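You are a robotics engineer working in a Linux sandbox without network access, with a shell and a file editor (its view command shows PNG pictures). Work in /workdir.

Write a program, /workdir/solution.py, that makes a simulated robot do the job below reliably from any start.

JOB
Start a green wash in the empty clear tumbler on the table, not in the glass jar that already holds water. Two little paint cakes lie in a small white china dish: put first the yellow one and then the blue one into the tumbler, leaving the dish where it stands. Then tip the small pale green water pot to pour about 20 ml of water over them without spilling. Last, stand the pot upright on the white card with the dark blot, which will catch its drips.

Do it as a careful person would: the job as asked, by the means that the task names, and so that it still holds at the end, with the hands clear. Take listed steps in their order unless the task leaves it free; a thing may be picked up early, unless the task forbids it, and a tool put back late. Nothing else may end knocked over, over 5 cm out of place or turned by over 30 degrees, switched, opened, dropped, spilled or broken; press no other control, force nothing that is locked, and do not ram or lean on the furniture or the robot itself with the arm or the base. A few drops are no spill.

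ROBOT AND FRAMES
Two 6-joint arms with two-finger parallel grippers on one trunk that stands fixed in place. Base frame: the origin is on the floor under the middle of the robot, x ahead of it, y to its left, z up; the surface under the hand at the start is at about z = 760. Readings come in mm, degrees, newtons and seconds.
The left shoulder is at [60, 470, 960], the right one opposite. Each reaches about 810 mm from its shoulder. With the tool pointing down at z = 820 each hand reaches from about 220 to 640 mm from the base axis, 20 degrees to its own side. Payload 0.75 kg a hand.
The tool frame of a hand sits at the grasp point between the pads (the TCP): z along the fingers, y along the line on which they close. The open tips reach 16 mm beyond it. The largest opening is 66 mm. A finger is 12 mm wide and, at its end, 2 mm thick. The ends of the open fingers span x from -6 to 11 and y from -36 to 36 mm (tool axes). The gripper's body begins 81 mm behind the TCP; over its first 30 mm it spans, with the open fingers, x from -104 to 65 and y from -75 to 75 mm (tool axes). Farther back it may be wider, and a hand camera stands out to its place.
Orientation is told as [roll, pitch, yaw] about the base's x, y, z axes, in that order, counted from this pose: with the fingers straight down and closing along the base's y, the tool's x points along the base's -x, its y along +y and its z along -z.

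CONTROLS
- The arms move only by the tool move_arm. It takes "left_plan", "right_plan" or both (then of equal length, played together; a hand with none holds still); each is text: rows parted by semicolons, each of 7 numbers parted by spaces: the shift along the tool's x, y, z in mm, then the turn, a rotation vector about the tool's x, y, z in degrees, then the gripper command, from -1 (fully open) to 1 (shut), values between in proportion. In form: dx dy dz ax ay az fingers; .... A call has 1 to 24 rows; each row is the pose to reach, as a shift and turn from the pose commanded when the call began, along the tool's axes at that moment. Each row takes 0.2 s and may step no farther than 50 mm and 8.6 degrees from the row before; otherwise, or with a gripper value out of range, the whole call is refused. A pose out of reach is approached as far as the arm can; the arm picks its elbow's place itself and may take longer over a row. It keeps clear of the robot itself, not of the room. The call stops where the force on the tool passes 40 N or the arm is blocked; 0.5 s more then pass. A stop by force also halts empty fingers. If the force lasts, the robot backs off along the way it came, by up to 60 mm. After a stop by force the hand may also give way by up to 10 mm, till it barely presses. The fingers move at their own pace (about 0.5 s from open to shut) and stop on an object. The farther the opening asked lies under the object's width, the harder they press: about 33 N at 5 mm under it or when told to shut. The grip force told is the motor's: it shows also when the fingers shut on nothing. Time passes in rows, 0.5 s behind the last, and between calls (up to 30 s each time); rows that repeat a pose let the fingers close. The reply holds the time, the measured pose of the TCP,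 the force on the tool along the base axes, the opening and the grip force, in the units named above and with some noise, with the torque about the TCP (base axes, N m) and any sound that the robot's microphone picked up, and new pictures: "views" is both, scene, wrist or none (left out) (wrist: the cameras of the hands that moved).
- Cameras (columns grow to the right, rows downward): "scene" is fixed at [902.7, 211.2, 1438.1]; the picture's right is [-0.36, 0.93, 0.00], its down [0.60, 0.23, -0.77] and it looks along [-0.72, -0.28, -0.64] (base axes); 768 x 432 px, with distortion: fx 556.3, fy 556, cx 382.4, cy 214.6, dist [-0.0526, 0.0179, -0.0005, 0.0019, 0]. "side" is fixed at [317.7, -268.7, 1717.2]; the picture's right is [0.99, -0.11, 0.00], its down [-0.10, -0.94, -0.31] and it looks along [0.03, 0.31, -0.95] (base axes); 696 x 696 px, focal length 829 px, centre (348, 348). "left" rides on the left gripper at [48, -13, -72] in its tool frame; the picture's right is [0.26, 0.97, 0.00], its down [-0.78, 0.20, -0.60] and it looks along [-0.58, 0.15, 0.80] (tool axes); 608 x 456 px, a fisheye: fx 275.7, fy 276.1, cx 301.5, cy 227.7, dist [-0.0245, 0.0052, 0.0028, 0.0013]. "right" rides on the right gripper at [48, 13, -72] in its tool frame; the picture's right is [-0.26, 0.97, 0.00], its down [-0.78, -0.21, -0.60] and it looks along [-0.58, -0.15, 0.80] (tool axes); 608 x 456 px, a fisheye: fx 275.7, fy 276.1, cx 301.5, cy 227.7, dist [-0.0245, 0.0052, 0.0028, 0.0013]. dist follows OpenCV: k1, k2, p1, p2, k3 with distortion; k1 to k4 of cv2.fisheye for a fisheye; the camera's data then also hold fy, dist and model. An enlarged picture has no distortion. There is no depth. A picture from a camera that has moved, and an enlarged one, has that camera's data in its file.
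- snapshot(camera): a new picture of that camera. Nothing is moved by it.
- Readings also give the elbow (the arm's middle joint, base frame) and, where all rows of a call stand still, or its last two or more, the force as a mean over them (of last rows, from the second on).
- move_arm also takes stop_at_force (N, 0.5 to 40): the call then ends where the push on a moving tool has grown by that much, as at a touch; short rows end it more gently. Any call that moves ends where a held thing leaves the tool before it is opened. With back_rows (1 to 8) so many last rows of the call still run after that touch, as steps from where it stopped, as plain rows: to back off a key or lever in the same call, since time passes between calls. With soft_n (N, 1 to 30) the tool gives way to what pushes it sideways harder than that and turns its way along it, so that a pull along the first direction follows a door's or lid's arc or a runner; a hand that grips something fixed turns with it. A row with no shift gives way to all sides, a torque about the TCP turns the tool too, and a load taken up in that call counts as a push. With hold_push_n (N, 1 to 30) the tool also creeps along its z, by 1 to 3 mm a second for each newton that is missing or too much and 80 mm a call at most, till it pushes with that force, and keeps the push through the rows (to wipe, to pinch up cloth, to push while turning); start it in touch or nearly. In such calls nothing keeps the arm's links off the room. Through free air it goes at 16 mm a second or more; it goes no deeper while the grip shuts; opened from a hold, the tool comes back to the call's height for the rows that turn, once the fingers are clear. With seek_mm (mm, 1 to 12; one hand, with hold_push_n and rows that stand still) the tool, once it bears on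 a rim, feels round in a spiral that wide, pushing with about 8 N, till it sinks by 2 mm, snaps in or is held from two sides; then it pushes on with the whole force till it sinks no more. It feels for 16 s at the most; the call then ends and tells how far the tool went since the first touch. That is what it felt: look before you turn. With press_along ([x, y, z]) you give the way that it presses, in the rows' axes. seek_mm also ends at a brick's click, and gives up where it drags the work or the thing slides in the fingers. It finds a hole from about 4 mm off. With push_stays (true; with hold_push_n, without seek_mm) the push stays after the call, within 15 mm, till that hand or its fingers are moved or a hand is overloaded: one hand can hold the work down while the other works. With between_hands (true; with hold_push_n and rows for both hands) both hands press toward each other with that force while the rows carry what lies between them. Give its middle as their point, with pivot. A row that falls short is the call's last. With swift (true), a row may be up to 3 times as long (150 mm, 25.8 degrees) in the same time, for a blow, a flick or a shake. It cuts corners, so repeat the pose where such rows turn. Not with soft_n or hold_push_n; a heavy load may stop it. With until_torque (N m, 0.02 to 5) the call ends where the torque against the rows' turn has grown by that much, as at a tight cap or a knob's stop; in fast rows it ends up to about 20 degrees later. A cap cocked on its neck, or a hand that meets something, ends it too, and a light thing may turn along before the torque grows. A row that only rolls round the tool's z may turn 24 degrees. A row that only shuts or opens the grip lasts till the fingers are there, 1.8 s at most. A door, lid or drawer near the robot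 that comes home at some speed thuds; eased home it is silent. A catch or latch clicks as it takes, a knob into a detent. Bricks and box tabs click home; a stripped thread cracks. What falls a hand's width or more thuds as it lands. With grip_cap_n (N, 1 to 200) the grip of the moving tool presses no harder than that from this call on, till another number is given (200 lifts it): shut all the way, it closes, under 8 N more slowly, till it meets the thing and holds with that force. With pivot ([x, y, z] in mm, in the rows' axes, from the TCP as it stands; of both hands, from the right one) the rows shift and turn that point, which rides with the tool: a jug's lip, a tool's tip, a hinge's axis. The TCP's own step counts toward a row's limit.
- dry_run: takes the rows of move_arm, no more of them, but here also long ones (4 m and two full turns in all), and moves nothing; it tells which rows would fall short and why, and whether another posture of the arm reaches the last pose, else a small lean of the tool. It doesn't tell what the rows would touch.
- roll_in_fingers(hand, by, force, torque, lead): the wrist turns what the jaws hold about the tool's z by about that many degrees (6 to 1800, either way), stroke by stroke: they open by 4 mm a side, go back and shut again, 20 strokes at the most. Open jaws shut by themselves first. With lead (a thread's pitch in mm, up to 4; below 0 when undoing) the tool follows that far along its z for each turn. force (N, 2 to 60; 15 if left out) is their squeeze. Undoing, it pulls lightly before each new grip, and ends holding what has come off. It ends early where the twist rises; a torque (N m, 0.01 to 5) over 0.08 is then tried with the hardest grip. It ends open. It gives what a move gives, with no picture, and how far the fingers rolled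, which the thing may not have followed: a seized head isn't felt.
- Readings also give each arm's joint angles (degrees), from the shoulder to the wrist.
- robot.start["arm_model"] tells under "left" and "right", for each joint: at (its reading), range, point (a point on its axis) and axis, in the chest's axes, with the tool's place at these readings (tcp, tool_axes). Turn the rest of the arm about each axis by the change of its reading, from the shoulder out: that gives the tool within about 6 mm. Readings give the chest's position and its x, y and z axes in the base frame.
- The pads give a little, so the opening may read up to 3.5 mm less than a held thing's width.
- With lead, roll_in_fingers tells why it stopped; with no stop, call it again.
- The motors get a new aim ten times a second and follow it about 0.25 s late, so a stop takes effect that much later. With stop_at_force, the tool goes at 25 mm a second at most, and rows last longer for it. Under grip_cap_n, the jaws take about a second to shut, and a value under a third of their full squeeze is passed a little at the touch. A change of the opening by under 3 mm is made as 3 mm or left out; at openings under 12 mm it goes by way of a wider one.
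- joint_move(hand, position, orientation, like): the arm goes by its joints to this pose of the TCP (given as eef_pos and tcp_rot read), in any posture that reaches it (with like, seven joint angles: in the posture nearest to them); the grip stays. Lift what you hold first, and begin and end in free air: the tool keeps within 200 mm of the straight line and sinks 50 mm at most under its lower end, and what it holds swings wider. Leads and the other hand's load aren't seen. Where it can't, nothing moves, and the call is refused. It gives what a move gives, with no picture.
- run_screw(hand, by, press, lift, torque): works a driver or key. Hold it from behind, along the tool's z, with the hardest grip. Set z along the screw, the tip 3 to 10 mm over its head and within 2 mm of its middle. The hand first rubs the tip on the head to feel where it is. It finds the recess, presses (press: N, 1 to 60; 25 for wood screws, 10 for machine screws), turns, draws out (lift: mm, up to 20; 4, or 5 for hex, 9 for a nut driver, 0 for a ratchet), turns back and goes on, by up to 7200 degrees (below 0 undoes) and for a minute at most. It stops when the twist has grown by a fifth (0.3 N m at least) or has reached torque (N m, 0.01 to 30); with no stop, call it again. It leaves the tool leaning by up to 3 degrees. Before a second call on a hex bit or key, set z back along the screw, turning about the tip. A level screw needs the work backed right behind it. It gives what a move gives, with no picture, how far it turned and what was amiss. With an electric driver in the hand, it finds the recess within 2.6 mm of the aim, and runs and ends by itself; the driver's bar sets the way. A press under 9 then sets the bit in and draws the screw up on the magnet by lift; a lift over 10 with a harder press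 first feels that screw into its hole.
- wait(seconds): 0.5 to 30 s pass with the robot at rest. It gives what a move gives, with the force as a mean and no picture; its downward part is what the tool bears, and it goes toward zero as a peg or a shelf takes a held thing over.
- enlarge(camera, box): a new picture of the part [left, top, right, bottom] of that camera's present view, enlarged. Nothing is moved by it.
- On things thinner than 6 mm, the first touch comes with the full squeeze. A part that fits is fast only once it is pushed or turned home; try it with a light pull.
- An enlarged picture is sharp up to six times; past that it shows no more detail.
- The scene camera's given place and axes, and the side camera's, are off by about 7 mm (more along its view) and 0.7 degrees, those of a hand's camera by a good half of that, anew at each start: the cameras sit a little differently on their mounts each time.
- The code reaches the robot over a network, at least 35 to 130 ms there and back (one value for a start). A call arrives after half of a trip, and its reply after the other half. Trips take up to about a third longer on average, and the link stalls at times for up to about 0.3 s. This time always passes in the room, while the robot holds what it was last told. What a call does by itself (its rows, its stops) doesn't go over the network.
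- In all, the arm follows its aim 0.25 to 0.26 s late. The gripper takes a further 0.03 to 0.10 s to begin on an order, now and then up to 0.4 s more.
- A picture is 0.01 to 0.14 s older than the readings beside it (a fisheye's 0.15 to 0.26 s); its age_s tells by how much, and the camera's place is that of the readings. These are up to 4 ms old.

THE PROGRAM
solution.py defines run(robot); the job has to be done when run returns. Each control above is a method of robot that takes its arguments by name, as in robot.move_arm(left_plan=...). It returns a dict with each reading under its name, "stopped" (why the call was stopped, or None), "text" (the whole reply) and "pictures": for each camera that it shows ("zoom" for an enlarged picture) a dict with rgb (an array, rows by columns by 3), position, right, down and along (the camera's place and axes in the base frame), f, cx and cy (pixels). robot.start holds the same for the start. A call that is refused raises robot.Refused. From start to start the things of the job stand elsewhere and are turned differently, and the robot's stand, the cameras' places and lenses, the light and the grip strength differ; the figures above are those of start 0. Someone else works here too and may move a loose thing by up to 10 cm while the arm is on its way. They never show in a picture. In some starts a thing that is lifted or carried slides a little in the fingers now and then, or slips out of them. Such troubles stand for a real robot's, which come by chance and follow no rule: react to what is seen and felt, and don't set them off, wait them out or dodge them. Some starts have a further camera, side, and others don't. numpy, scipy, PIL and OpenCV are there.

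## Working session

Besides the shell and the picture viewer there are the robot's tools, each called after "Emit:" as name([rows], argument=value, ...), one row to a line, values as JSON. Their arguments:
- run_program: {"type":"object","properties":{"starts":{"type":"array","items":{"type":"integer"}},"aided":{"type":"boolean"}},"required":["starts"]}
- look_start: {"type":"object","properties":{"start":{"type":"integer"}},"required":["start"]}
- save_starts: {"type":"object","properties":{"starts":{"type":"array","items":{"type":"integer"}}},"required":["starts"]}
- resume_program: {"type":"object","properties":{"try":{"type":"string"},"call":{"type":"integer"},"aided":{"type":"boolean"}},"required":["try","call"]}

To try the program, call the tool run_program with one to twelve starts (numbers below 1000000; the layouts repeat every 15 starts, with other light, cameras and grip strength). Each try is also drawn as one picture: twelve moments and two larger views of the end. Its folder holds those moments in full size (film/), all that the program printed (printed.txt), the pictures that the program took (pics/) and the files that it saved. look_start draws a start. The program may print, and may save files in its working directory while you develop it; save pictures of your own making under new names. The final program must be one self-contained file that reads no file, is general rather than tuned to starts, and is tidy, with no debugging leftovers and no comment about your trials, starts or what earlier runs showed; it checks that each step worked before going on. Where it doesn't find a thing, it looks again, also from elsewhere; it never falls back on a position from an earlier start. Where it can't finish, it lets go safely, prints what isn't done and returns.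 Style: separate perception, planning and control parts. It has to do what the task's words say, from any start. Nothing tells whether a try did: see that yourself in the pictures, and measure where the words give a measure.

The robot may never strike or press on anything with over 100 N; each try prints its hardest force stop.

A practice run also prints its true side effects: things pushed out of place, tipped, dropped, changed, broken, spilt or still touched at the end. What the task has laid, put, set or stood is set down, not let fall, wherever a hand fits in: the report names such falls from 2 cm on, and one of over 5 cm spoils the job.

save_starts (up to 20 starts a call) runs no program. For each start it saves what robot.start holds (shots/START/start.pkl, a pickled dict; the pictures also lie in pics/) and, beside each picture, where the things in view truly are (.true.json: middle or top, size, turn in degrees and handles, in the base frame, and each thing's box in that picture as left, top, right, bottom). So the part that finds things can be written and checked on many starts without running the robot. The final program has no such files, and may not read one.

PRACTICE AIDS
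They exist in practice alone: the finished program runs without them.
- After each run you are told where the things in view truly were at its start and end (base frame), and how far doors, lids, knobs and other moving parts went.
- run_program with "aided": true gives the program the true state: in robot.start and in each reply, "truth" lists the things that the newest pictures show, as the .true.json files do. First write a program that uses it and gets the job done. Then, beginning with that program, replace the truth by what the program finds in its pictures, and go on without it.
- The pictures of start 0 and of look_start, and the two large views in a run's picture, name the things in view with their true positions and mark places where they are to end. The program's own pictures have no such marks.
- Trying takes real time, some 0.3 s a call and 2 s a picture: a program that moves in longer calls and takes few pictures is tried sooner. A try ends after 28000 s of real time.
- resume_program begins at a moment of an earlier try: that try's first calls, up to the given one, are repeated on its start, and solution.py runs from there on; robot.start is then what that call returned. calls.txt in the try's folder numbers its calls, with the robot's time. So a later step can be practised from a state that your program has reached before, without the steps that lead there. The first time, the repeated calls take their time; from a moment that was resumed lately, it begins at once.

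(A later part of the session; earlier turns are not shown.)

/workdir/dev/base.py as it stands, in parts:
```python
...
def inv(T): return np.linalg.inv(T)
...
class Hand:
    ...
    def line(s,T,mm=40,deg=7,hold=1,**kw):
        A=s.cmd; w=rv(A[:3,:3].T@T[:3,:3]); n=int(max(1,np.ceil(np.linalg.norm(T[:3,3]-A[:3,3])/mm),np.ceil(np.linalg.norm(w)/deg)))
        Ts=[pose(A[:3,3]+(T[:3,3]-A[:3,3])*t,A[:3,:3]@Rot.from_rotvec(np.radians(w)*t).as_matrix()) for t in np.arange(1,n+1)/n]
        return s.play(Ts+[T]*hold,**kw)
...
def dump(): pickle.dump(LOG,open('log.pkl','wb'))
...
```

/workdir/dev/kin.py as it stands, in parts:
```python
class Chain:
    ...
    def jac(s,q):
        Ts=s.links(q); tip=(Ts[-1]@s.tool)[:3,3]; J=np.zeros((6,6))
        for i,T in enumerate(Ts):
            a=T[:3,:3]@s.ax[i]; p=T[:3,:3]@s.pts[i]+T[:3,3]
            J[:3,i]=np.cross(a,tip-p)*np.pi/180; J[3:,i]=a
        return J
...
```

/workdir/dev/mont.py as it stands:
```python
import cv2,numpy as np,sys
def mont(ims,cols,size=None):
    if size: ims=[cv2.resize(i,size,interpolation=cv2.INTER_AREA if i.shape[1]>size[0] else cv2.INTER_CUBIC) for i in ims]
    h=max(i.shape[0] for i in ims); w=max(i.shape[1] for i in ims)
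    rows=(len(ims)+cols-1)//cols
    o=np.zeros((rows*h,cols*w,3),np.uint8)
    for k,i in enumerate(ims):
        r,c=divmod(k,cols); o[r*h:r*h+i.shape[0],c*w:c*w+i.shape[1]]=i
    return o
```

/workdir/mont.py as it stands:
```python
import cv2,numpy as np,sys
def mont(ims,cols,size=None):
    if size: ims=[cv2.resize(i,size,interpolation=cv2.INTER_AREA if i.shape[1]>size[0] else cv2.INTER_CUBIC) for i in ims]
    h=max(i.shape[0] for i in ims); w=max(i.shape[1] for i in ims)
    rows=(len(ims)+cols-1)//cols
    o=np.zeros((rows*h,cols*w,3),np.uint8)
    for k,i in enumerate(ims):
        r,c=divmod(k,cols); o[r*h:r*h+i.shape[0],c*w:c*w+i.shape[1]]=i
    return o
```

View /workdir/v/a.png

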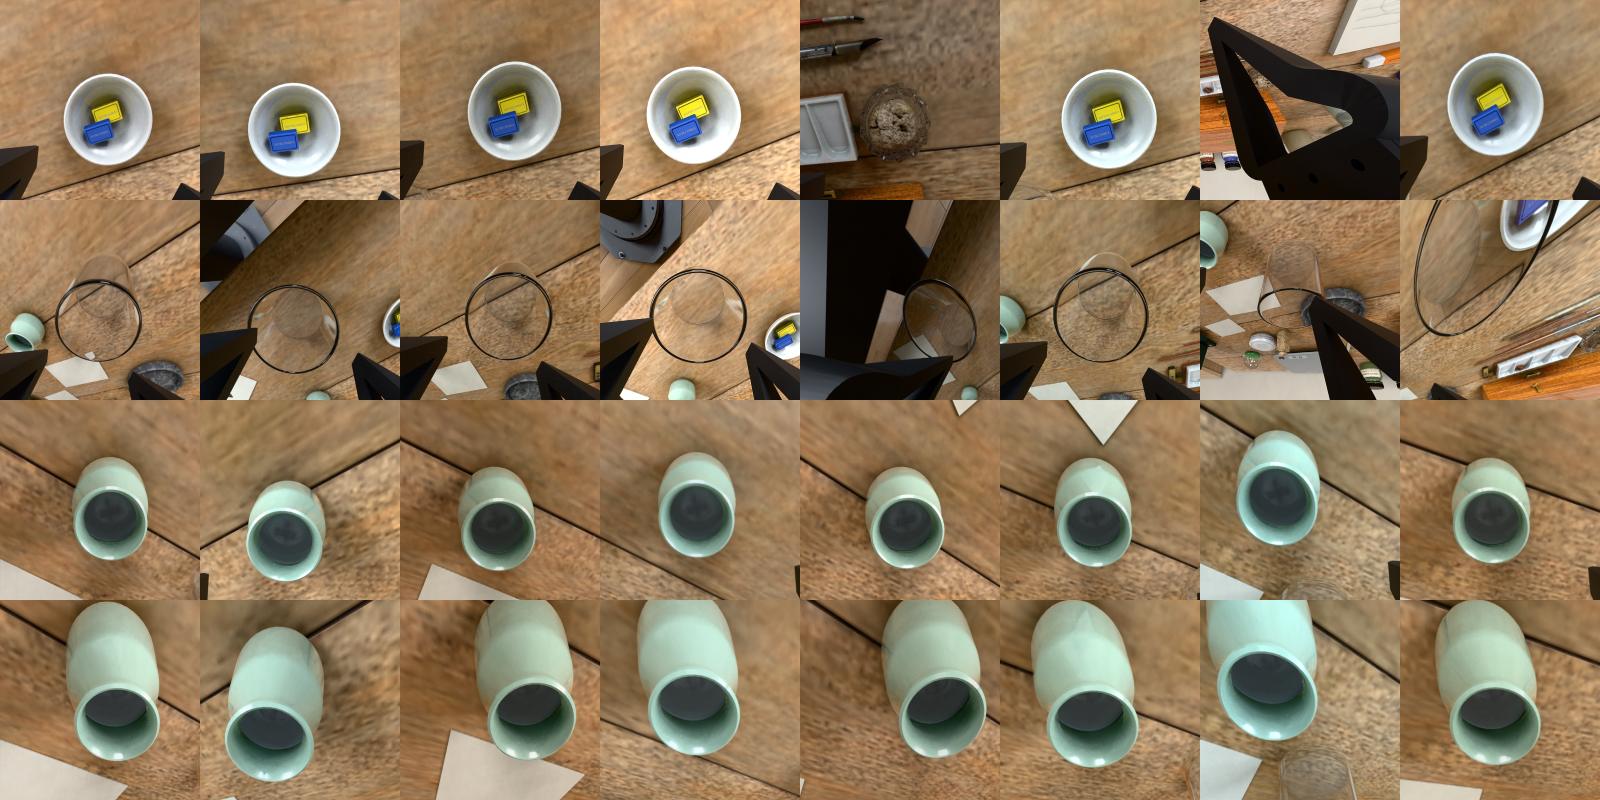

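```bash
cd /workdir; mkdir -p src; cat > src/a_geom.py <<'E'
"""Start a green wash: two paint cakes into the tumbler, 20 ml of water over them, pot onto the card.

Parts: geometry, perception (table map, things, water level), planning (arm model,
grasps, release, pour), control (soft-jointed arms) and the job itself.
Units are millimetres and degrees; poses are 4 x 4 matrices in the base frame.
"""
import cv2
import numpy as np
from scipy.optimize import least_squares
from scipy.spatial.transform import Rotation

# ======================================================================================
# Geometry
# ======================================================================================

TABLE_Z = 760.0
UP = np.array([0.0, 0.0, 1.0])
TOOL_DOWN = np.diag([-1.0, 1.0, -1.0])


class Trouble(Exception):
    """A step of the job cannot be done."""


def unit(v):
    v = np.asarray(v, float)
    return v / (np.linalg.norm(v, axis=-1, keepdims=True) + 1e-12)


def turn(vector):
    """Rotation matrix of a rotation vector in degrees."""
    return cv2.Rodrigues(np.radians(np.asarray(vector, float)))[0]


def turn_of(matrix):
    """Rotation vector in degrees of a rotation matrix."""
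    return np.degrees(Rotation.from_matrix(matrix).as_rotvec())


def pose(position, matrix=np.eye(3)):
    out = np.eye(4)
    out[:3, :3], out[:3, 3] = matrix, position
    return out


def inverse(t):
    return pose(-t[:3, :3].T @ t[:3, 3], t[:3, :3].T)


def apply(t, points):
    return np.asarray(points) @ t[:3, :3].T + t[:3, 3]


def nudged(t, change):
    """The pose shifted by change[:3] and turned in place by change[3:], along base axes."""
    return pose(t[:3, 3] + change[:3], turn(change[3:]) @ t[:3, :3])


def shifted(t, shift):
    return pose(t[:3, 3] + shift, t[:3, :3])


def blend(a, b, part):
    return pose(a[:3, 3] + part * (b[:3, 3] - a[:3, 3]),
                a[:3, :3] @ turn(part * turn_of(a[:3, :3].T @ b[:3, :3])))


def pose_gap(a, b):
    """Distance and angle between two poses."""
    return np.linalg.norm(a[:3, 3] - b[:3, 3]), np.linalg.norm(turn_of(a[:3, :3].T @ b[:3, :3]))


def nearest_rotation(matrix):
    u, _, vt = np.linalg.svd(np.asarray(matrix, float))
    return u @ vt


def heading(azimuth):
    a = np.radians(azimuth)
    return np.array([np.cos(a), np.sin(a), 0.0])


def azimuth_of(v):
    return np.degrees(np.arctan2(v[1], v[0]))


def angle_between(a, b):
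    return np.degrees(np.arccos(np.clip(unit(a) @ unit(b), -1, 1)))


def slanted(azimuth, slant, spin=0.0):
    """Tool axes: fingers down, leaning out toward the azimuth, spun about themselves."""
    return turn(UP * azimuth) @ turn([0, -slant, 0]) @ TOOL_DOWN @ turn(UP * spin)


def circle(radius, z=0.0, count=72):
    a = np.arange(count) * 2 * np.pi / count
    return np.c_[radius * np.cos(a), radius * np.sin(a), np.full(count, z)]


def on_table(xy, height=0.0):
    return np.array([xy[0], xy[1], TABLE_Z + height])


E
cat > src/b_view.py <<'E'
# ======================================================================================
# Perception: cameras and the map of the table
# ======================================================================================

WOOD = np.array([175.0, 130.0, 90.0])


def blur(image, sigma):
    return cv2.GaussianBlur(np.asarray(image, np.float32), (0, 0), sigma)


def sample(image, pixels):
    """Bilinear values of an image at pixels given as an array [rows, columns, 2]."""
    return cv2.remap(image, np.asarray(pixels, np.float32), None, cv2.INTER_LINEAR,
                     borderMode=cv2.BORDER_REPLICATE)


class View:
    """A picture with its lens and the pose of its camera, as told and as corrected."""

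    def __init__(self, picture):
        self.rgb = np.asarray(picture["rgb"])
        axes = nearest_rotation(np.array([picture["right"], picture["down"], picture["along"]]).T)
        self.told = pose(picture["position"], axes)
        self.pose = self.told.copy()
        self.focal = np.array([picture["f"], picture.get("fy", picture["f"])], float)
        self.model = picture.get("model")
        self.centre = np.array([picture["cx"], picture["cy"]], float) - 0.5
        self.dist = np.asarray(picture.get("dist", np.zeros(5)), float)
        self.size = np.array(self.rgb.shape[1::-1])
        self.gain = np.ones(3)
        self.hidden = None

    @property
    def eye(self):
        return self.pose[:3, 3]

    def _spread(self, angle):
        k, a2 = self.dist, angle * angle
        return 1 + a2 * (k[0] + a2 * (k[1] + a2 * (k[2] + a2 * k[3])))

    def project_local(self, points):
        """Pixels of points given in the camera's own axes."""
        x, y, z = np.moveaxis(points, -1, 0)
        if self.model == "fisheye":
            r = np.hypot(x, y) + 1e-9
            angle = np.minimum(np.arctan2(r, z), 1.8)
            scale = angle * self._spread(angle) / r
            a, b = x * scale, y * scale
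        else:
            z = np.maximum(z, 1e-3)
            a, b = x / z, y / z
            if self.model == "radial":
                k, r2 = self.dist, np.minimum(a * a + b * b, 2.0)
                g = 1 + r2 * (k[0] + r2 * (k[1] + r2 * k[4]))
                a, b = (a * g + 2 * k[2] * a * b + k[3] * (r2 + 2 * a * a),
                        b * g + k[2] * (r2 + 2 * b * b) + 2 * k[3] * a * b)
        return np.stack([a, b], -1) * self.focal + self.centre

    def project(self, points):
        return self.project_local((np.asarray(points) - self.eye) @ self.pose[:3, :3])

    def rays(self, pixels):
        """Unit directions in the base frame of a list of pixels."""
        flat = (np.asarray(pixels, float).reshape(-1, 2) - self.centre) / self.focal
        if self.model == "fisheye":
            r = np.linalg.norm(flat, axis=1) + 1e-12
            angle = r
            for _ in range(8):
                angle = r / self._spread(angle)
            local = np.c_[flat * (np.sin(angle) / r)[:, None], np.cos(angle)]
        else:
            if self.model == "radial":
                flat = cv2.undistortPoints(flat[:, None], np.eye(3), self.dist)[:, 0]
            local = unit(np.c_[flat, np.ones(len(flat))])
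        return local @ self.pose[:3, :3].T

    def on_plane(self, pixels, z):
        rays = self.rays(pixels)
        return self.eye + rays * ((z - self.eye[2]) / np.minimum(rays[:, 2], -1e-3))[:, None]

    def shows(self, pixels, margin=2):
        """Which pixels lie inside the picture and aren't covered by the camera's own hand."""
        ok = np.all((pixels >= margin) & (pixels <= self.size - 1 - margin), axis=-1)
        if self.model == "fisheye":
            ok &= np.linalg.norm(pixels - self.centre, axis=-1) < 0.48 * self.size[0]
        if self.hidden is not None:
            at = np.clip(np.round(pixels), 0, self.size - 1).astype(int)
            ok &= ~self.hidden[at[..., 1], at[..., 0]]
        return ok

    def mm_per_pixel(self, point):
        return np.linalg.norm(np.asarray(point) - self.eye, axis=-1) / self.focal[0]

    def colours(self, sigma=0.7):
        """The picture with its colour cast and brightness evened out."""
        return blur(self.rgb, sigma) * self.gain.astype(np.float32)

    def balance(self):
        """Takes the wood of the table as the reference for colour."""
        pixels = self.project(TOP.grid(TABLE_Z)[100:500:8, 200:-200:8])
        seen = sample(self.rgb, pixels)[self.shows(pixels)].astype(float)
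        wood = seen[(seen[:, 0] > 45) & (seen[:, 0] > 1.25 * seen[:, 2]) & (seen[:, 0] > 1.08 * seen[:, 1])]
        if len(wood) > 50:
            self.gain = WOOD / np.median(wood, axis=0)


class Sheet:
    """A level grid of points over the table, on which pictures are laid out flat."""

    def __init__(self, low, high, step=1.0):
        self.low, self.step = np.array(low, float), step
        self.shape = tuple(np.round((np.array(high) - self.low) / step).astype(int))
        self.xy = self.low + step * np.stack(np.indices(self.shape), -1)

    def grid(self, z):
        return np.concatenate([self.xy, np.full(self.shape + (1,), z)], -1)

    def lay(self, view, image, z):
        """The image seen on the plane at height z, and where it is seen at all."""
        pixels = view.project(self.grid(z))
        return sample(image, pixels), view.shows(pixels)


TOP = Sheet([150, -560], [850, 700])
PATCH = 24


def grain(view):
    """The wood grain that a view shows, laid flat, and a weight for each point of it."""
    r, g, b = np.moveaxis(view.colours(2), -1, 0)
    wood = ((r > 50) & (r > 1.25 * b) & (r > 1.05 * g)).astype(np.uint8)
    wood = cv2.morphologyEx(wood, cv2.MORPH_CLOSE, np.ones((5, 5)))
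    flat, seen = TOP.lay(view, np.dstack([view.rgb.mean(2), wood]).astype(np.float32), TABLE_Z)
    away = np.linalg.norm(TOP.grid(TABLE_Z) - view.eye, axis=-1)
    coarse = away ** 2 / (view.focal[0] * max(view.eye[2] - TABLE_Z, 1.0))
    seen &= (flat[..., 1] > 0.5) & (coarse < (3.5 if view.model == "fisheye" else 9.0))
    valid = cv2.erode(seen.astype(np.uint8), np.ones((5, 5))).astype(np.float32)
    grey = np.log(flat[..., 0] + 10) * valid
    near, wide = blur(valid, 1.2) + 1e-4, blur(valid, 5) + 1e-4
    detail = (blur(grey, 1.2) / near - blur(grey, 5) / wide) * valid
    detail /= np.sqrt(blur(detail ** 2, 5) / wide + 1e-4)
    return detail, (valid / np.maximum(coarse, 0.8) ** 2).astype(np.float32)


def match_grain(first, second, search, step):
    """Pairs of table points (in the first, in the second) that show the same grain."""
    cover = [cv2.blur((g[1] > 0).astype(np.float32), (2 * PATCH, 2 * PATCH))[::step, ::step]
             for g in (first, second)]
    reach = PATCH + search
    a, b = np.pad(first[0], PATCH), np.pad(second[0], reach)
    pairs = []
    for i, j in np.argwhere((cover[0] > 0.8) & (cover[1] > 0.7)) * step:
        score = cv2.matchTemplate(b[i:i + 2 * reach + 1, j:j + 2 * reach + 1],
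                                  a[i:i + 2 * PATCH + 1, j:j + 2 * PATCH + 1], cv2.TM_CCOEFF_NORMED)
        _, best, _, (v, u) = cv2.minMaxLoc(score)
        if best > 0.35 and 0 < min(u, v) and max(u, v) < 2 * search:
            pairs.append([i, j, i - search + u + peak_offset(score[u - 1:u + 2, v]),
                          j - search + v + peak_offset(score[u, v - 1:v + 2])])
    pairs = np.array(pairs).reshape(-1, 4)
    return pairs[:, :2] + TOP.low, pairs[:, 2:] + TOP.low


def peak_offset(three):
    """Where the top of a parabola through three values lies, from the middle one."""
    before, middle, after = three
    return (after - before) / (2 * (2 * middle - before - after) + 1e-9)


def rays_to(camera, xy):
    return unit((np.c_[xy, np.full(len(xy), TABLE_Z)] - camera[:3, 3]) @ camera[:3, :3])


def table_hits(camera, rays):
    rays = rays @ camera[:3, :3].T
    return camera[:2, 3] + rays[:, :2] * ((TABLE_Z - camera[2, 3]) / rays[:, 2])[:, None]


class TableMap:
    """The grain of the table top. A camera that sees some of it can be located on it."""

    def __init__(self):
        self.total = np.zeros(TOP.shape, np.float32)
        self.weight = np.zeros(TOP.shape, np.float32)

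    def add(self, view):
        detail, weight = grain(view)
        self.total += detail * weight
        self.weight += weight

    def locate(self, view, search=30):
        """Corrects the view's pose. Returns whether the grain settled it."""
        known = (self.total / (self.weight + 1e-6), self.weight)
        guess, change = view.pose, np.zeros(6)
        slack = np.array([15, 15, 15, 5, 5, 5.0])
        for reach, step in ((search, 20), (8, 16), (3, 12)):
            here, there = match_grain(grain(view), known, reach, step)
            if len(here) >= 10 and reach == search:
                agree = cv2.findHomography(here, there, cv2.RANSAC, 2.5)[1][:, 0] > 0
                here, there = here[agree], there[agree]
            if len(here) < 10:
                view.pose = guess
                return False
            rays = rays_to(view.pose, here)
            fit = least_squares(
                lambda x: np.r_[(table_hits(nudged(guess, x), rays) - there).ravel(), x / slack],
                change, loss="cauchy", f_scale=0.5)
            change = fit.x
            view.pose = nudged(guess, change)
        good = np.linalg.norm(fit.fun[:-6].reshape(-1, 2), axis=1) < 1.0
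        spread = np.sqrt(np.diag(np.linalg.inv(fit.jac.T @ fit.jac)))
        view.info = (len(good), good.sum(), spread[:3].max().round(2), spread[3:].max().round(2))
        if good.sum() >= 25 and good.mean() > 0.5 and spread[3:].max() < 1.0:
            return True
        view.pose = guess
        return False


def build_map(fixed, by_hand):
    """Makes all views agree on the table's grain, and returns the map that they give.

    The views of one hand (by_hand is a list of such lists) share most of their error.
    """
    waiting = [v for views in by_hand for v in views] + fixed
    placed, draft = [waiting.pop(0)], TableMap()
    draft.add(placed[0])
    for view in waiting * 2:
        if view not in placed and draft.locate(view, search=70):
            draft.add(view)
            placed.append(view)
    owner = {id(v): n for n, views in enumerate(by_hand) for v in views}
    shared = 9 * len(by_hand)
    slack = np.r_[np.tile([5, 5, 5, 5, 5, 5, 3, 3, 3], len(by_hand)),
                  np.ravel([[1.2] * 3 + [0.5] * 3 if id(v) in owner else [8] * 3 + [0.7] * 3
                            for v in placed])]

    def cameras(x):
        for n, view in enumerate(placed):
            camera = view.told
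            if id(view) in owner:
                common = x[9 * owner[id(view)]:][:9]
                camera = shifted(camera @ pose(common[3:6], turn(common[6:])), common[:3])
            yield nudged(camera, x[shared + 6 * n:][:6])

    x = np.zeros(len(slack))
    for search, softness in ((8, 3.0), (3, 0.5)):
        grains, links = [grain(v) for v in placed], []
        for i, j in zip(*np.triu_indices(len(placed), 1)):
            here, there = match_grain(grains[i], grains[j], search, 32)
            keep = np.linalg.norm(here - there, axis=1) < search / 2
            links.append((i, j, rays_to(placed[i].pose, here[keep]), rays_to(placed[j].pose, there[keep])))

        def misfit(x):
            at = list(cameras(x))
            size = np.mean([c[2, 3] - TABLE_Z for c in at]) / np.mean([v.told[2, 3] - TABLE_Z for v in placed])
            gaps = [(table_hits(at[i], a) - table_hits(at[j], b)).ravel() / size for i, j, a, b in links]
            gaps = np.concatenate(gaps + [np.zeros(0)])
            return np.r_[gaps / (1 + (gaps / softness) ** 2) ** 0.25 / 0.5, x / slack]

        x = least_squares(misfit, x, x_scale=slack, max_nfev=15).x
        for view, camera in zip(placed, cameras(x)):
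            view.pose = camera
    table = TableMap()
    for view in placed:
        table.add(view)
    return table, placed


E
cat > dev/load.py <<'E'
import sys,time,pickle,glob,os
sys.path.insert(0,'/workdir/dev')
from mont import mont
for _f in sorted(glob.glob('/workdir/src/*.py')): exec(compile(open(_f).read(),_f,'exec'))
np.set_printoptions(suppress=True,precision=2,linewidth=200)
STARTS=[0,3,7,12,14,19,20,26]
def rpose(r,h): return pose(r[h+'_eef_pos'],Rotation.from_euler('xyz',r[h+'_tcp_rot'],degrees=True).as_matrix()@TOOL_DOWN)
def getlog(s):
    L=pickle.load(open(f'/workdir/runs/007_start{s}/log.pkl','rb'))
    for l in L: l['v']=View(l['pic'])
    return L
def located(s):
    f=f'/workdir/v/loc{s}.pkl'; L=getlog(s)
    if not os.path.exists(f):
        for l in L:
            if not l['zoom']: l['v'].balance()
        t=time.time()
        hands=[[l['v'] for l in L if l['cam']==h and l['tag'] in('survey','start')][::-1] for h in('left','right')]
        M,placed=build_map([l['v'] for l in L if l['tag']=='clear'],hands); print(s,'map',len(placed),round(time.time()-t,1))
        for k,l in enumerate(L):
            v=l['v']
            if l['tag'].endswith('w'):
                ref=hands[l['cam']=='right'][0]; v.pose=v.told@inverse(ref.told)@ref.pose
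                t=time.time();ok=M.locate(v); print('   ',l['tag'],ok,getattr(v,'info',0),round(time.time()-t,1))
            if l['zoom']: p=L[k-1]['v']; v.pose=p.pose@inverse(p.told)@v.told; v.gain=p.gain
        pickle.dump([(l['v'].pose,l['v'].gain) for l in L],open(f,'wb'))
    for l,(p,g) in zip(L,pickle.load(open(f,'rb'))): l['v'].pose=p; l['v'].gain=g
    return L
def gettruth(s): return {t['name']:t for t in pickle.load(open(f'/workdir/runs/007_start{s}/log.pkl','rb'))[0]['read']['truth']}
E
cat > dev/t2.py <<'E'
exec(open('/workdir/dev/load.py').read())
for s in STARTS:
    L=located(s)
    print('   gains',[l['v'].gain for l in L if l['tag'] in('clear','survey')][::2])
E
time python3 dev/t2.py
```

```text
0 map 7 18.2
    dishw True (957, np.int64(949), np.float64(0.11), np.float64(0.02)) 0.9
    dishw True (936, np.int64(892), np.float64(0.11), np.float64(0.02)) 1.0
    glassw True (569, np.int64(464), np.float64(0.17), np.float64(0.03)) 0.8
    potw True (642, np.int64(634), np.float64(0.13), np.float64(0.02)) 0.8
    potw True (443, np.int64(399), np.float64(0.2), np.float64(0.03)) 0.7
    cardw True (806, np.int64(783), np.float64(0.13), np.float64(0.02)) 0.9
   gains [array([1.02, 0.97, 0.92]), array([1.08, 1.02, 0.97]), array([0.97, 0.88, 0.75])]
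3 map 7 17.4
    dishw True (838, np.int64(783), np.float64(0.13), np.float64(0.03)) 0.9
    dishw True (790, np.int64(772), np.float64(0.12), np.float64(0.02)) 0.9
    glassw True (779, np.int64(708), np.float64(0.14), np.float64(0.03)) 0.9
    potw True (656, np.int64(637), np.float64(0.13), np.float64(0.02)) 0.8
    potw True (451, np.int64(431), np.float64(0.17), np.float64(0.03)) 0.8
    cardw True (648, np.int64(640), np.float64(0.16), np.float64(0.03)) 1.0
   gains [array([1.06, 0.98, 0.95]), array([1.04, 0.95, 0.9 ]), array([0.98, 0.9 , 0.81])]
7 map 2 20.7
    dishw True (794, np.int64(770), np.float64(0.13), np.float64(0.02)) 1.0
    dishw True (857, np.int64(801), np.float64(0.13), np.float64(0.02)) 1.5
    glassw True (344, np.int64(245), np.float64(0.53), np.float64(0.13)) 1.0
    potw True (195, np.int64(160), np.float64(0.79), np.float64(0.1)) 0.9
    potw True (140, np.int64(85), np.float64(1.16), np.float64(0.19)) 0.9
    cardw True (237, np.int64(192), np.float64(0.59), np.float64(0.08)) 1.1
   gains [array([1.23, 1.17, 1.15]), array([1.14, 1.07, 1.05]), array([1.08, 1.01, 0.96])]
12 map 8 23.5
    dishw True (839, np.int64(817), np.float64(0.13), np.float64(0.02)) 1.1
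    dishw True (862, np.int64(847), np.float64(0.12), np.float64(0.02)) 1.5
    glassw True (720, np.int64(660), np.float64(0.16), np.float64(0.04)) 1.4
    potw True (686, np.int64(622), np.float64(0.15), np.float64(0.03)) 1.3
    potw True (470, np.int64(438), np.float64(0.21), np.float64(0.04)) 1.1
    cardw True (630, np.int64(609), np.float64(0.15), np.float64(0.03)) 1.3
   gains [array([0.82, 0.77, 0.73]), array([0.87, 0.81, 0.78]), array([0.98, 0.94, 0.9 ])]
14 map 7 27.8
    dishw True (254, np.int64(231), np.float64(0.58), np.float64(0.16)) 0.8
    dishw True (263, np.int64(246), np.float64(0.45), np.float64(0.09)) 0.8
    glassw True (695, np.int64(632), np.float64(0.14), np.float64(0.04)) 1.1
    potw True (735, np.int64(684), np.float64(0.13), np.float64(0.02)) 1.1
    potw True (501, np.int64(497), np.float64(0.17), np.float64(0.03)) 0.9
    cardw True (576, np.int64(565), np.float64(0.19), np.float64(0.03)) 0.9
   gains [array([1.52, 1.46, 1.45]), array([1.5 , 1.41, 1.41]), array([1.16, 1.07, 1.05])]
19 map 8 37.3
    dishw True (866, np.int64(795), np.float64(0.13), np.float64(0.02)) 1.1
    dishw True (847, np.int64(749), np.float64(0.11), np.float64(0.02)) 1.5
    glassw True (604, np.int64(548), np.float64(0.17), np.float64(0.03)) 1.4
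    potw True (755, np.int64(730), np.float64(0.13), np.float64(0.02)) 1.3
    potw True (510, np.int64(469), np.float64(0.2), np.float64(0.03)) 1.3
    cardw True (801, np.int64(777), np.float64(0.13), np.float64(0.02)) 1.4
   gains [array([1.11, 1.  , 0.97]), array([1.  , 0.9 , 0.86]), array([0.93, 0.83, 0.73])]
20 map 7 27.9
    dishw True (842, np.int64(834), np.float64(0.12), np.float64(0.02)) 1.1
    dishw True (819, np.int64(793), np.float64(0.11), np.float64(0.02)) 1.1
    glassw True (518, np.int64(449), np.float64(0.18), np.float64(0.03)) 1.0
    potw True (523, np.int64(460), np.float64(0.15), np.float64(0.03)) 1.1
    potw True (379, np.int64(334), np.float64(0.23), np.float64(0.04)) 0.9
    cardw True (700, np.int64(672), np.float64(0.14), np.float64(0.03)) 1.1
   gains [array([1.01, 0.96, 0.93]), array([1.12, 1.07, 1.05]), array([1.02, 0.96, 0.87])]
26 map 4 25.7
    dishw True (841, np.int64(821), np.float64(0.13), np.float64(0.02)) 1.3
    dishw True (788, np.int64(738), np.float64(0.14), np.float64(0.03)) 1.4
    glassw True (565, np.int64(510), np.float64(0.19), np.float64(0.04)) 1.0
    potw True (438, np.int64(399), np.float64(0.24), np.float64(0.06)) 1.1
    potw True (398, np.int64(379), np.float64(0.21), np.float64(0.05)) 1.0
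    cardw True (720, np.int64(707), np.float64(0.13), np.float64(0.03)) 1.0
   gains [array([0.94, 0.85, 0.8 ]), array([1.1 , 1.  , 0.96]), array([0.91, 0.84, 0.78])]
real	4m11.851s
user	4m20.199s
sys	0m7.184s
```

```bash
cd /workdir; python3 - <<'E'
import re
p='src/b_view.py'; s=open(p).read()
a=s.index('def table_hits'); 
s=s[:a]+'''def table_hits(cameras, rays):
    """Where rays (in camera axes) meet the table; one camera for all rays, or one for each."""
    rays = np.einsum("...ij,...j->...i", cameras[..., :3, :3], rays)
    return cameras[..., :2, 3] + rays[:, :2] * ((TABLE_Z - cameras[..., 2, 3]) / rays[:, 2])[:, None]


class TableMap:
    """The grain of the table top. A camera that sees some of it can be located on it."""

    def __init__(self, views=()):
        self.total = np.zeros(TOP.shape, np.float32)
        self.weight = np.zeros(TOP.shape, np.float32)
        for view in views:
            self.add(view)

    def add(self, view):
        detail, weight = grain(view)
        self.total += detail * weight
        self.weight += weight

    def locate(self, view, search=30, tolerance=1.0):
        """Corrects the view's pose. Returns whether the grain settled it."""
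        known = (self.total / (self.weight + 1e-6), self.weight)
        guess, change = view.pose, np.zeros(6)
        slack = np.array([15, 15, 15, 5, 5, 5.0])
        for reach, step in ((search, 20), (7, 24), (4, 16)):
            here, there = match_grain(grain(view), known, reach, step)
            if len(here) >= 10 and reach == search:
                agree = cv2.findHomography(here, there, cv2.RANSAC, 2.5)[1][:, 0] > 0
                here, there = here[agree], there[agree]
            if len(here) < 10:
                view.pose = guess
                return False
            rays = rays_to(view.pose, here)
            fit = least_squares(
                lambda x: np.r_[(table_hits(nudged(guess, x), rays) - there).ravel(), x / slack],
                change, loss="cauchy", f_scale=tolerance / 2)
            change = fit.x
            view.pose = nudged(guess, change)
        good = np.linalg.norm(fit.fun[:-6].reshape(-1, 2), axis=1) < tolerance
        spread = np.sqrt(np.diag(np.linalg.inv(fit.jac.T @ fit.jac)))
        view.info = (len(good), int(good.sum()), spread[:3].max().round(2), spread[3:].max().round(2))
        if good.sum() >= 25 and good.mean() > 0.5 and spread[3:].max() < 1.0:
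            return True
        view.pose = guess
        return False


def adjust_views(views, by_hand):
    """Moves the cameras till all views agree on the grain. One hand's views share most of their error."""
    owner = [next((n for n, own in enumerate(by_hand) if view in own), None) for view in views]
    shared = 9 * len(by_hand)
    slack = np.r_[np.tile([5, 5, 5, 5, 5, 5, 3, 3, 3], len(by_hand)),
                  np.ravel([[8] * 3 + [0.7] * 3 if n is None else [1.2] * 3 + [0.5] * 3 for n in owner])]
    told_height = np.mean([view.told[2, 3] for view in views]) - TABLE_Z

    def cameras(x):
        out = []
        for view, n, own in zip(views, owner, x[shared:].reshape(-1, 6)):
            common = np.zeros(9) if n is None else x[9 * n:9 * n + 9]
            out.append(nudged(shifted(view.told @ pose(common[3:6], turn(common[6:])), common[:3]), own))
        return np.array(out)

    x = np.zeros(len(slack))
    for search, softness in ((10, 3.0), (4, 0.5)):
        grains, links = [grain(view) for view in views], []
        for i, j in zip(*np.triu_indices(len(views), 1)):
            here, there = match_grain(grains[i], grains[j], search, 40)
            links.append(np.c_[np.tile([i, j], (len(here), 1)),
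                               rays_to(views[i].pose, here), rays_to(views[j].pose, there)])
        links = np.vstack(links)
        first, second = links[:, :2].astype(int).T

        def misfit(x):
            at = cameras(x)
            gaps = (table_hits(at[first], links[:, 2:5]) - table_hits(at[second], links[:, 5:])).ravel()
            gaps *= told_height / (at[:, 2, 3].mean() - TABLE_Z)
            return np.r_[2 * softness * np.sign(gaps) * np.sqrt(np.log1p((gaps / softness) ** 2)), x / slack]

        x = least_squares(misfit, x, x_scale=slack, max_nfev=20).x
        for view, camera in zip(views, cameras(x)):
            view.pose = camera


def map_table(fixed, by_hand):
    """Returns the map made of the fixed cameras' and the hands' views, and the views that fit it."""
    views = fixed + [view for own in by_hand for view in own]
    for seed in views:
        placed, draft = [seed], TableMap([seed])
        for view in views * 2:
            if view not in placed and draft.locate(view, search=70, tolerance=3.0):
                draft.add(view)
                placed.append(view)
        if len(placed) >= 3:
            adjust_views(placed, by_hand)
            return TableMap(placed), placed
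    raise Trouble("the cameras' views of the table could not be matched")


'''
open(p,'w').write(s)
s=open('dev/load.py').read().replace('build_map','map_table').replace("print('   ',l['tag'],ok,getattr(v,'info',0),round(time.time()-t,1))","ok or print('   ',l['tag'],ok,getattr(v,'info',0),round(time.time()-t,1))").replace("len(placed),","len(placed),'of',6+sum(l['tag']=='clear' for l in L),")
open('dev/load.py','w').write(s)
E
rm v/loc*.pkl; cat > dev/t2.py <<'E'
exec(open('/workdir/dev/load.py').read())
for s in STARTS: L=located(s)
E
time python3 dev/t2.py
cat > dev/t3.py <<'E'
exec(open('/workdir/dev/load.py').read())
L=[l for l in pickle.load(open('runs/004_start0/log.pkl','rb')) if l['tag'].startswith('gap') and l['zoom']]
ims=[(255*(l['pic']['rgb'][...,::-1]/255.)**0.5).astype(np.uint8) for l in L]
cv2.imwrite('v/a.png',mont([ims[0],ims[2],ims[4]],3,(520,520)))
E
python3 dev/t3.py
```

```text
0 map 8 of 8 20.6
3 map 8 of 8 16.4
7 map 8 of 8 16.5
12 map 8 of 8 17.6
14 map 8 of 8 17.8
19 map 8 of 8 20.6
20 map 8 of 8 18.6
26 map 8 of 8 17.5
real	3m8.357s
user	3m5.115s
sys	0m14.773s
```

View /workdir/v/a.png

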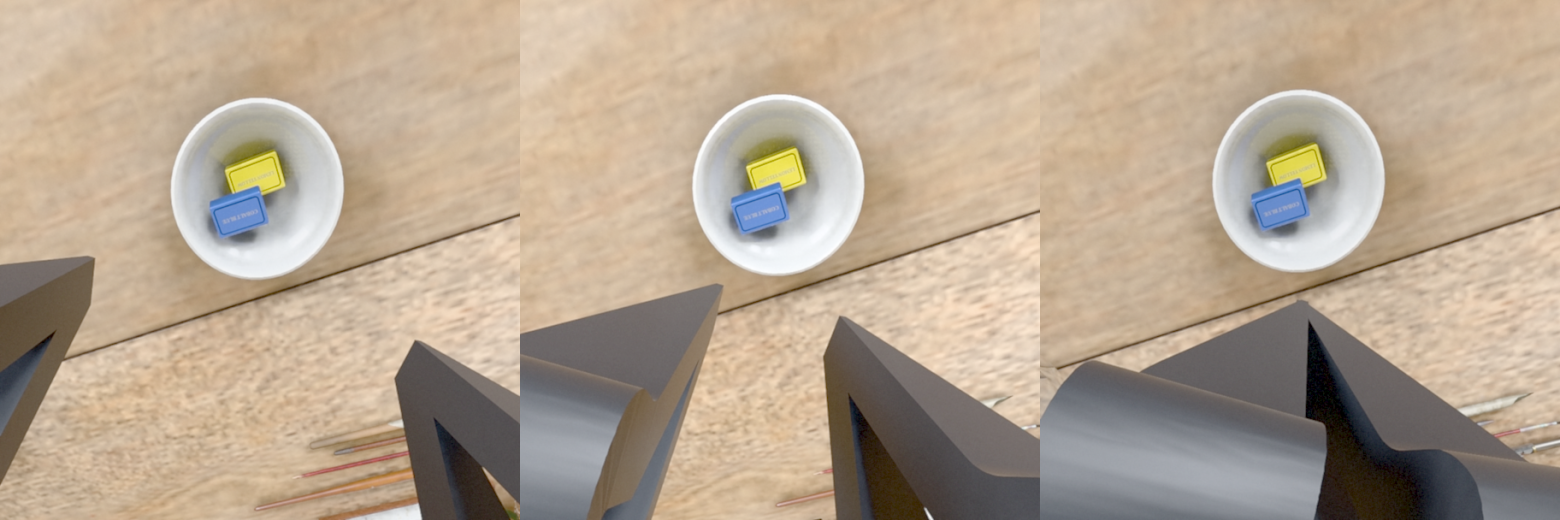

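```bash
cd /workdir; cat > src/c_edge.py <<'E'
# ======================================================================================
# Perception: edges, and the hand's own fingers
# ======================================================================================

TIP_Z = 16.0
FULL_GAP = 66.0
TIP_SHAPE = [2.7, 0.38, 0.38, 1.2, 0.45]


def normals_of(curve):
    """Unit normals of a closed curve of pixels, pointing outward."""
    along = unit(np.roll(curve, -1, 0) - np.roll(curve, 1, 0))
    normals = np.c_[along[:, 1], -along[:, 0]]
    return normals * np.sign(np.sum(normals * (curve - curve.mean(0))))


def profiles(image, points, normals, reach):
    """The image along each normal, every half pixel, and the offsets of these samples."""
    offsets = np.arange(-np.ceil(reach) - 1, np.ceil(reach) + 1.1, 0.5)
    return sample(image, points[:, None] + offsets[:, None] * normals[:, None]), offsets


def strongest(response, offsets):
    """Offset and height of the top of each row."""
    rows, top = np.arange(len(response)), 1 + response[:, 1:-1].argmax(1)
    fine = np.clip(peak_offset([response[rows, top + k] for k in (-1, 0, 1)]), -1, 1)
    return offsets[top] + 0.5 * fine, response[rows, top]


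def find_steps(image, points, normals, reach):
    """Where along each normal the image rises most steeply: the pixels and the rise per pixel."""
    values, offsets = profiles(image, points, normals, reach)
    offset, rise = strongest(values[:, 2:] - values[:, :-2], offsets[1:-1])
    return points + offset[:, None] * normals, rise


def fingertip_edges(gap):
    """Points of the fingertips' outline as the hand camera sees it (tool frame), and a point
    further along the same edge for each."""
    half, front, back, thick, thickening = TIP_SHAPE
    d, across = np.linspace(2, 16, 8), np.linspace(-0.6, 0.6, 5) * half
    one = np.vstack([np.c_[half + front * d, gap / 2 + thick + thickening * d, TIP_Z - d],
                     np.c_[-half - back * d, gap / 2 + 0 * d, TIP_Z - d],
                     np.c_[across, gap / 2 + 0 * across, TIP_Z + 0 * across]])
    along = np.repeat([[front, thickening, -1], [back, 0, 1], [1, 0, 0]], [8, 8, 5], axis=0)
    points, along = np.vstack([one, one * [1, -1, 1]]), np.vstack([along, -along * [1, -1, 1]])
    return points, points + 0.1 * along


def calibrate_mount(views, mount):
    """The hand camera's true place in the tool frame, from its views of the open fingers."""
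    view = views[0]
    grey = blur(np.mean([v.rgb.mean(2) for v in views], axis=0), 0.6)
    points, ahead = fingertip_edges(FULL_GAP)

    def outline(shift, of=points):
        return view.project_local((of - mount[:3, 3] - shift) @ mount[:3, :3])

    along = unit(outline(0, ahead) - outline(0))
    normals = np.c_[along[:, 1], -along[:, 0]]
    trials = (np.indices((15, 15, 15)).reshape(3, -1).T - 7) * 1.5
    pixels, level = outline(trials[:, None]), np.log(grey + 15)
    contrast = np.minimum(sample(level, pixels + 3 * normals) - sample(level, pixels - 3 * normals), 0.7)
    shift = trials[contrast.sum(1).argmax()]
    for reach in (5, 2):
        found, _ = find_steps(grey, outline(shift), normals, reach)
        fit = least_squares(lambda x: np.sum((outline(x) - found) * normals, 1), shift,
                            loss="cauchy", f_scale=0.3)
        shift = fit.x
    view.info = (found, normals, fit.fun)
    if np.median(np.abs(fit.fun)) > 0.6:
        raise Trouble("the fingers were not made out in the hand camera")
    return shifted(mount, shift)


E
cat > dev/t3.py <<'E'
exec(open('/workdir/dev/load.py').read())
data=[]
def mount_of(l): return inverse(rpose(l['read'],l['cam']))@View(l['pic']).told
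for s in STARTS:
    L=getlog(s)
    for h in('left','right'):
        ls=[l for l in L if l['cam']==h and l['tag'] in('survey','start')]
        m=mount_of(ls[0]); vs=[l['v'] for l in ls]
        try: mm=calibrate_mount(vs,m)
        except Trouble: print('fail'); mm=m
        print(s,h,m[:3,3],mm[:3,3]-m[:3,3],np.median(np.abs(vs[0].info[2])).round(2))
        data.append([(vs[0],m,66,*vs[0].info[:2]),mm[:3,3]-m[:3,3]])
# gap series, start 0 left
L=[l for l in pickle.load(open('runs/004_start0/log.pkl','rb')) if l['tag'] in('gap66','gap40','gap24')]
extra=[]
m,sh=data[0][0][1],data[0][1]
for l in L:
    v=View(l['pic']); g=l['read']['left_finger_gap']; p,a=fingertip_edges(g)
    o=lambda P:v.project_local((P-m[:3,3]-sh)@m[:3,:3]); al=unit(o(a)-o(p)); n=np.c_[al[:,1],-al[:,0]]
    f,_=find_steps(blur(v.rgb.mean(2),0.6),o(p),n,8 if l['zoom'] else 3); extra.append((v,m,g,f,n))
def res(x):
    TIP_SHAPE[:]=x[:5]; out=[]
    def r(v,m,g,f,n,sh): return np.sum((v.project_local((fingertip_edges(g)[0]-m[:3,3]-sh)@m[:3,:3])-f)*n,1)
    for k,d in enumerate(data): out.append(r(*d[0],x[5+3*k:8+3*k]))
    for e in extra: out.append(r(*e,x[5:8]))
    return np.concatenate(out)
o=least_squares(res,np.r_[TIP_SHAPE,np.ravel([d[1] for d in data])],loss='cauchy',f_scale=0.3)
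print(o.x[:5].round(3).tolist(),'mean shift',o.x[5:].reshape(-1,3).mean(0),'sd',o.x[5:].reshape(-1,3).std(0),'med',np.median(abs(o.fun)))
print([np.median(abs(r)).round(2) for r in o.fun.reshape(-1,42)])
E
python3 dev/t3.py
```

```text
0 left [ 48.57 -12.15 -71.48] [-1.85 -4.06 -7.97] 0.52
fail
0 right [ 49.66  13.23 -73.37] [0. 0. 0.] 0.88
fail
3 left [ 48.78 -12.6  -71.95] [0. 0. 0.] 0.98
fail
3 right [ 49.01  12.68 -73.37] [0. 0. 0.] 1.05
fail
7 left [ 47.8  -12.85 -71.91] [0. 0. 0.] 1.0
fail
7 right [ 47.22  12.77 -73.58] [0. 0. 0.] 0.91
fail
12 left [ 49.1  -12.47 -71.87] [0. 0. 0.] 0.92
fail
12 right [ 49.36  11.92 -73.37] [0. 0. 0.] 0.83
fail
14 left [ 48.63 -12.44 -72.21] [0. 0. 0.] 0.89
fail
14 right [ 48.96  13.33 -73.17] [0. 0. 0.] 0.61
fail
19 left [ 47.98 -12.6  -72.14] [0. 0. 0.] 0.96
fail
19 right [ 48.29  13.62 -73.11] [0. 0. 0.] 1.05
fail
20 left [ 48.93 -12.84 -71.67] [0. 0. 0.] 0.93
fail
20 right [ 49.36  12.55 -72.95] [0. 0. 0.] 1.06
fail
26 left [ 48.3  -12.12 -72.02] [0. 0. 0.] 1.07
fail
26 right [ 49.13  13.32 -73.27] [0. 0. 0.] 0.99
[5.029, 0.159, 0.19, 2.473, 0.74] mean shift [-4.3  -0.63  1.1 ] sd [3.21 2.45 3.94] med 0.26746917483425203
[np.float64(0.4), np.float64(0.24), np.float64(0.2), np.float64(0.19), np.float64(0.22), np.float64(0.2), np.float64(0.25), np.float64(0.28), np.float64(0.23), np.float64(0.4), np.float64(0.24), np.float64(0.14), np.float64(0.32), np.float64(0.39), np.float64(0.28), np.float64(0.19), np.float64(0.33), np.float64(0.97), np.float64(0.23), np.float64(0.63), np.float64(0.24), np.float64(0.37)]
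```

```bash
cd /workdir; cat > dev/t4.py <<'E'
exec(open('/workdir/dev/load.py').read())
def mount_of(l): return inverse(rpose(l['read'],l['cam']))@View(l['pic']).told
ims=[]
for s in [0,3]:
    L=getlog(s);h='left'
    ls=[l for l in L if l['cam']==h and l['tag'] in('survey','start')]
    m=mount_of(ls[0]); vs=[l['v'] for l in ls]
    print([mount_of(l)[:3,3] for l in L if l['cam']==h], m[:3,:3].T)
    try: calibrate_mount(vs,m)
    except Trouble: pass
    im=cv2.resize(np.mean([v.rgb for v in vs],0).astype(np.uint8)[120:260,170:450,::-1],None,fx=5,fy=5,interpolation=cv2.INTER_CUBIC)
    f,n,r=vs[0].info
    for p,q,e in zip(f,n,r):
        c=lambda p:tuple(int(x) for x in (p-[170,120]+.5)*5)
        cv2.circle(im,c(p),2,(0,0,255),-1); cv2.line(im,c(p+e*q),c(p+e*q+2*q),(0,255,0))
    ims.append(im)
cv2.imwrite('v/a.png',cv2.resize(np.vstack(ims),None,fx=.7,fy=.7,interpolation=cv2.INTER_AREA))
E
python3 dev/t4.py
```

```text
[array([ 48.57, -12.15, -71.48]), array([ 48.87, -12.34, -71.61]), array([ 49.04, -12.49, -71.53]), array([ 48.69, -12.51, -71.9 ]), array([ 48.69, -12.51, -71.9 ]), array([ 48.51, -12.21, -71.99]), array([ 48.51, -12.21, -71.99]), array([ 49.19, -12.56, -72.27]), array([ 49.03, -12.69, -71.88])] [[ 0.26  0.97  0.  ]
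 [-0.78  0.21 -0.6 ]
 [-0.58  0.15  0.8 ]]
[array([ 48.78, -12.6 , -71.95]), array([ 48.86, -13.02, -72.13]), array([ 48.98, -12.9 , -71.82]), array([ 48.85, -12.9 , -72.09]), array([ 48.76, -12.87, -72.09]), array([ 48.65, -12.27, -71.88]), array([ 48.65, -12.27, -71.88]), array([ 48.75, -12.9 , -71.75]), array([ 48.75, -13.04, -71.75]), array([ 48.62, -12.51, -72.14]), array([ 48.62, -12.51, -72.14]), array([ 48.78, -12.93, -72.11]), array([ 48.78, -12.93, -72.11]), array([ 48.75, -12.96, -72.43])] [[ 0.26  0.97  0.  ]
 [-0.78  0.21 -0.6 ]
 [-0.58  0.15  0.8 ]]
```

View /workdir/v/a.png

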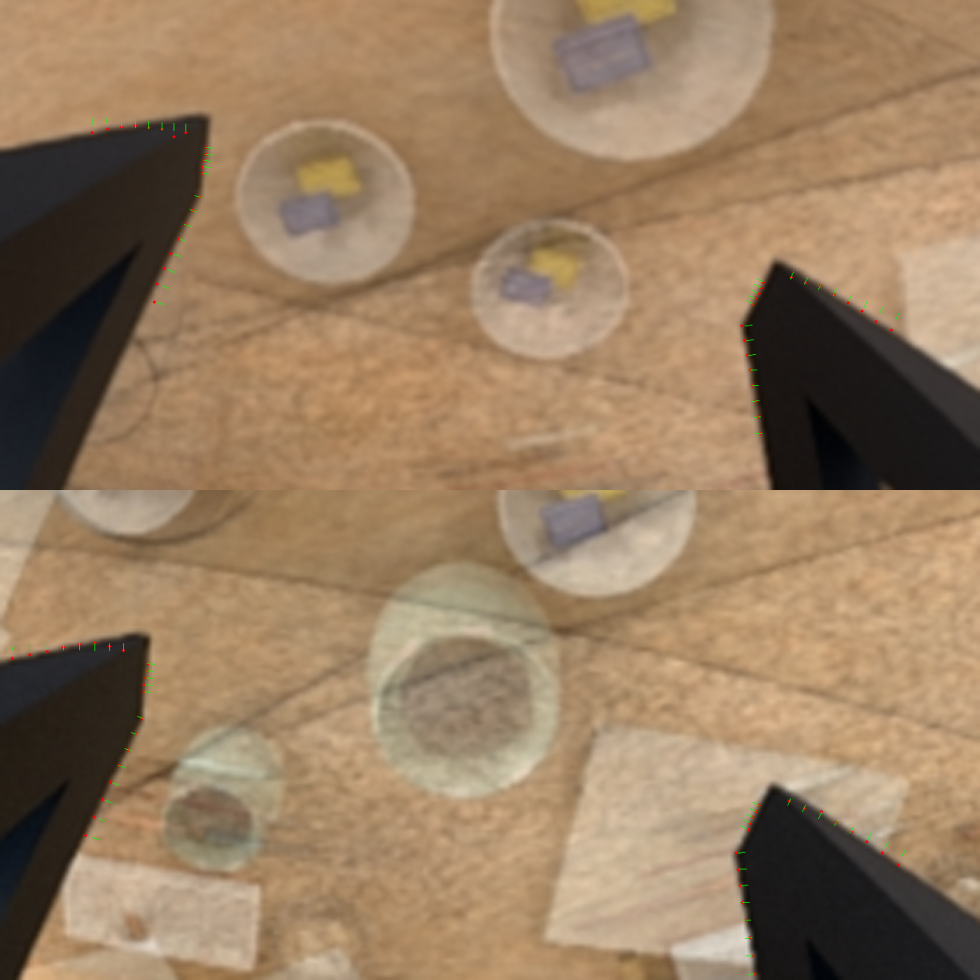

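```bash
cd /workdir; python3 - <<'E'
s=open('dev/t3.py').read()
head,body=s.split('data=[]',1)
body='data=[]'+body
body=body.replace("print(s,h,m[:3,3]","it<2 or print(s,h,m[:3,3]")
open('dev/t3.py','w').write(head+'TIP_SHAPE[:]=[4.3,0.3,0.3,1.2,0.45]\nfor it in range(3):\n'+''.join('  '+l+'\n' for l in body.splitlines()).replace("[np.median(abs(r)).round(2) for r in o.fun.reshape(-1,42)]","np.median(abs(o.fun.reshape(-1,42)),1)"))
E
python3 dev/t3.py
```

```text
fail
fail
[4.753, 0.191, 0.196, 3.964, 0.467] mean shift [-4.31 -0.64  1.22] sd [3.29 2.43 3.9 ] med 0.22491406649662568
[0.24 0.25 0.14 0.18 0.17 0.17 0.2  0.39 0.17 0.2  0.23 0.17 0.29 0.18 0.18 0.2  0.3  0.97 0.18 0.47 0.22 0.52]
[4.737, 0.187, 0.206, 3.01, 0.469] mean shift [-4.42 -0.63  1.29] sd [3.34 2.42 3.87] med 0.23401344849050673
[0.31 0.21 0.15 0.14 0.33 0.16 0.19 0.38 0.18 0.29 0.25 0.12 0.29 0.25 0.29 0.21 0.32 1.14 0.17 0.2  0.34 1.  ]
0 left [ 48.57 -12.15 -71.48] [-1.42 -3.68 -7.25] 0.19
0 right [ 49.66  13.23 -73.37] [-1.68 -3.23 -2.84] 0.21
3 left [ 48.78 -12.6  -71.95] [-1.83  0.14  2.76] 0.13
3 right [ 49.01  12.68 -73.37] [-3.02 -3.32  0.94] 0.14
7 left [ 47.8  -12.85 -71.91] [-6.26  1.67 -1.6 ] 0.26
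7 right [ 47.22  12.77 -73.58] [ 2.15 -1.32  4.56] 0.19
12 left [ 49.1  -12.47 -71.87] [-1.85  0.86 -2.82] 0.18
12 right [ 49.36  11.92 -73.37] [-6.37  0.43  1.16] 0.26
14 left [ 48.63 -12.44 -72.21] [-6.73 -2.38  6.25] 0.22
14 right [ 48.96  13.33 -73.17] [-1.82 -4.75  3.75] 0.27
19 left [ 47.98 -12.6  -72.14] [-7.6 -0.6  6.2] 0.18
19 right [ 48.29  13.62 -73.11] [-2.    0.18  5.09] 0.12
20 left [ 48.93 -12.84 -71.67] [-10.3   -0.91  -0.93] 0.27
20 right [ 49.36  12.55 -72.95] [-9.1   3.19  5.31] 0.27
26 left [ 48.3  -12.12 -72.02] [-7.04 -0.07 -1.58] 0.24
26 right [ 49.13  13.32 -73.27] [-5.57  3.96  2.64] 0.17
[4.686, 0.195, 0.21, 3.106, 0.448] mean shift [-4.4  -0.64  1.32] sd [3.3  2.39 3.86] med 0.23043144721203607
[0.32 0.22 0.11 0.14 0.25 0.16 0.17 0.25 0.23 0.25 0.17 0.12 0.24 0.24 0.25 0.19 0.36 0.96 0.22 0.31 0.32 0.78]
```

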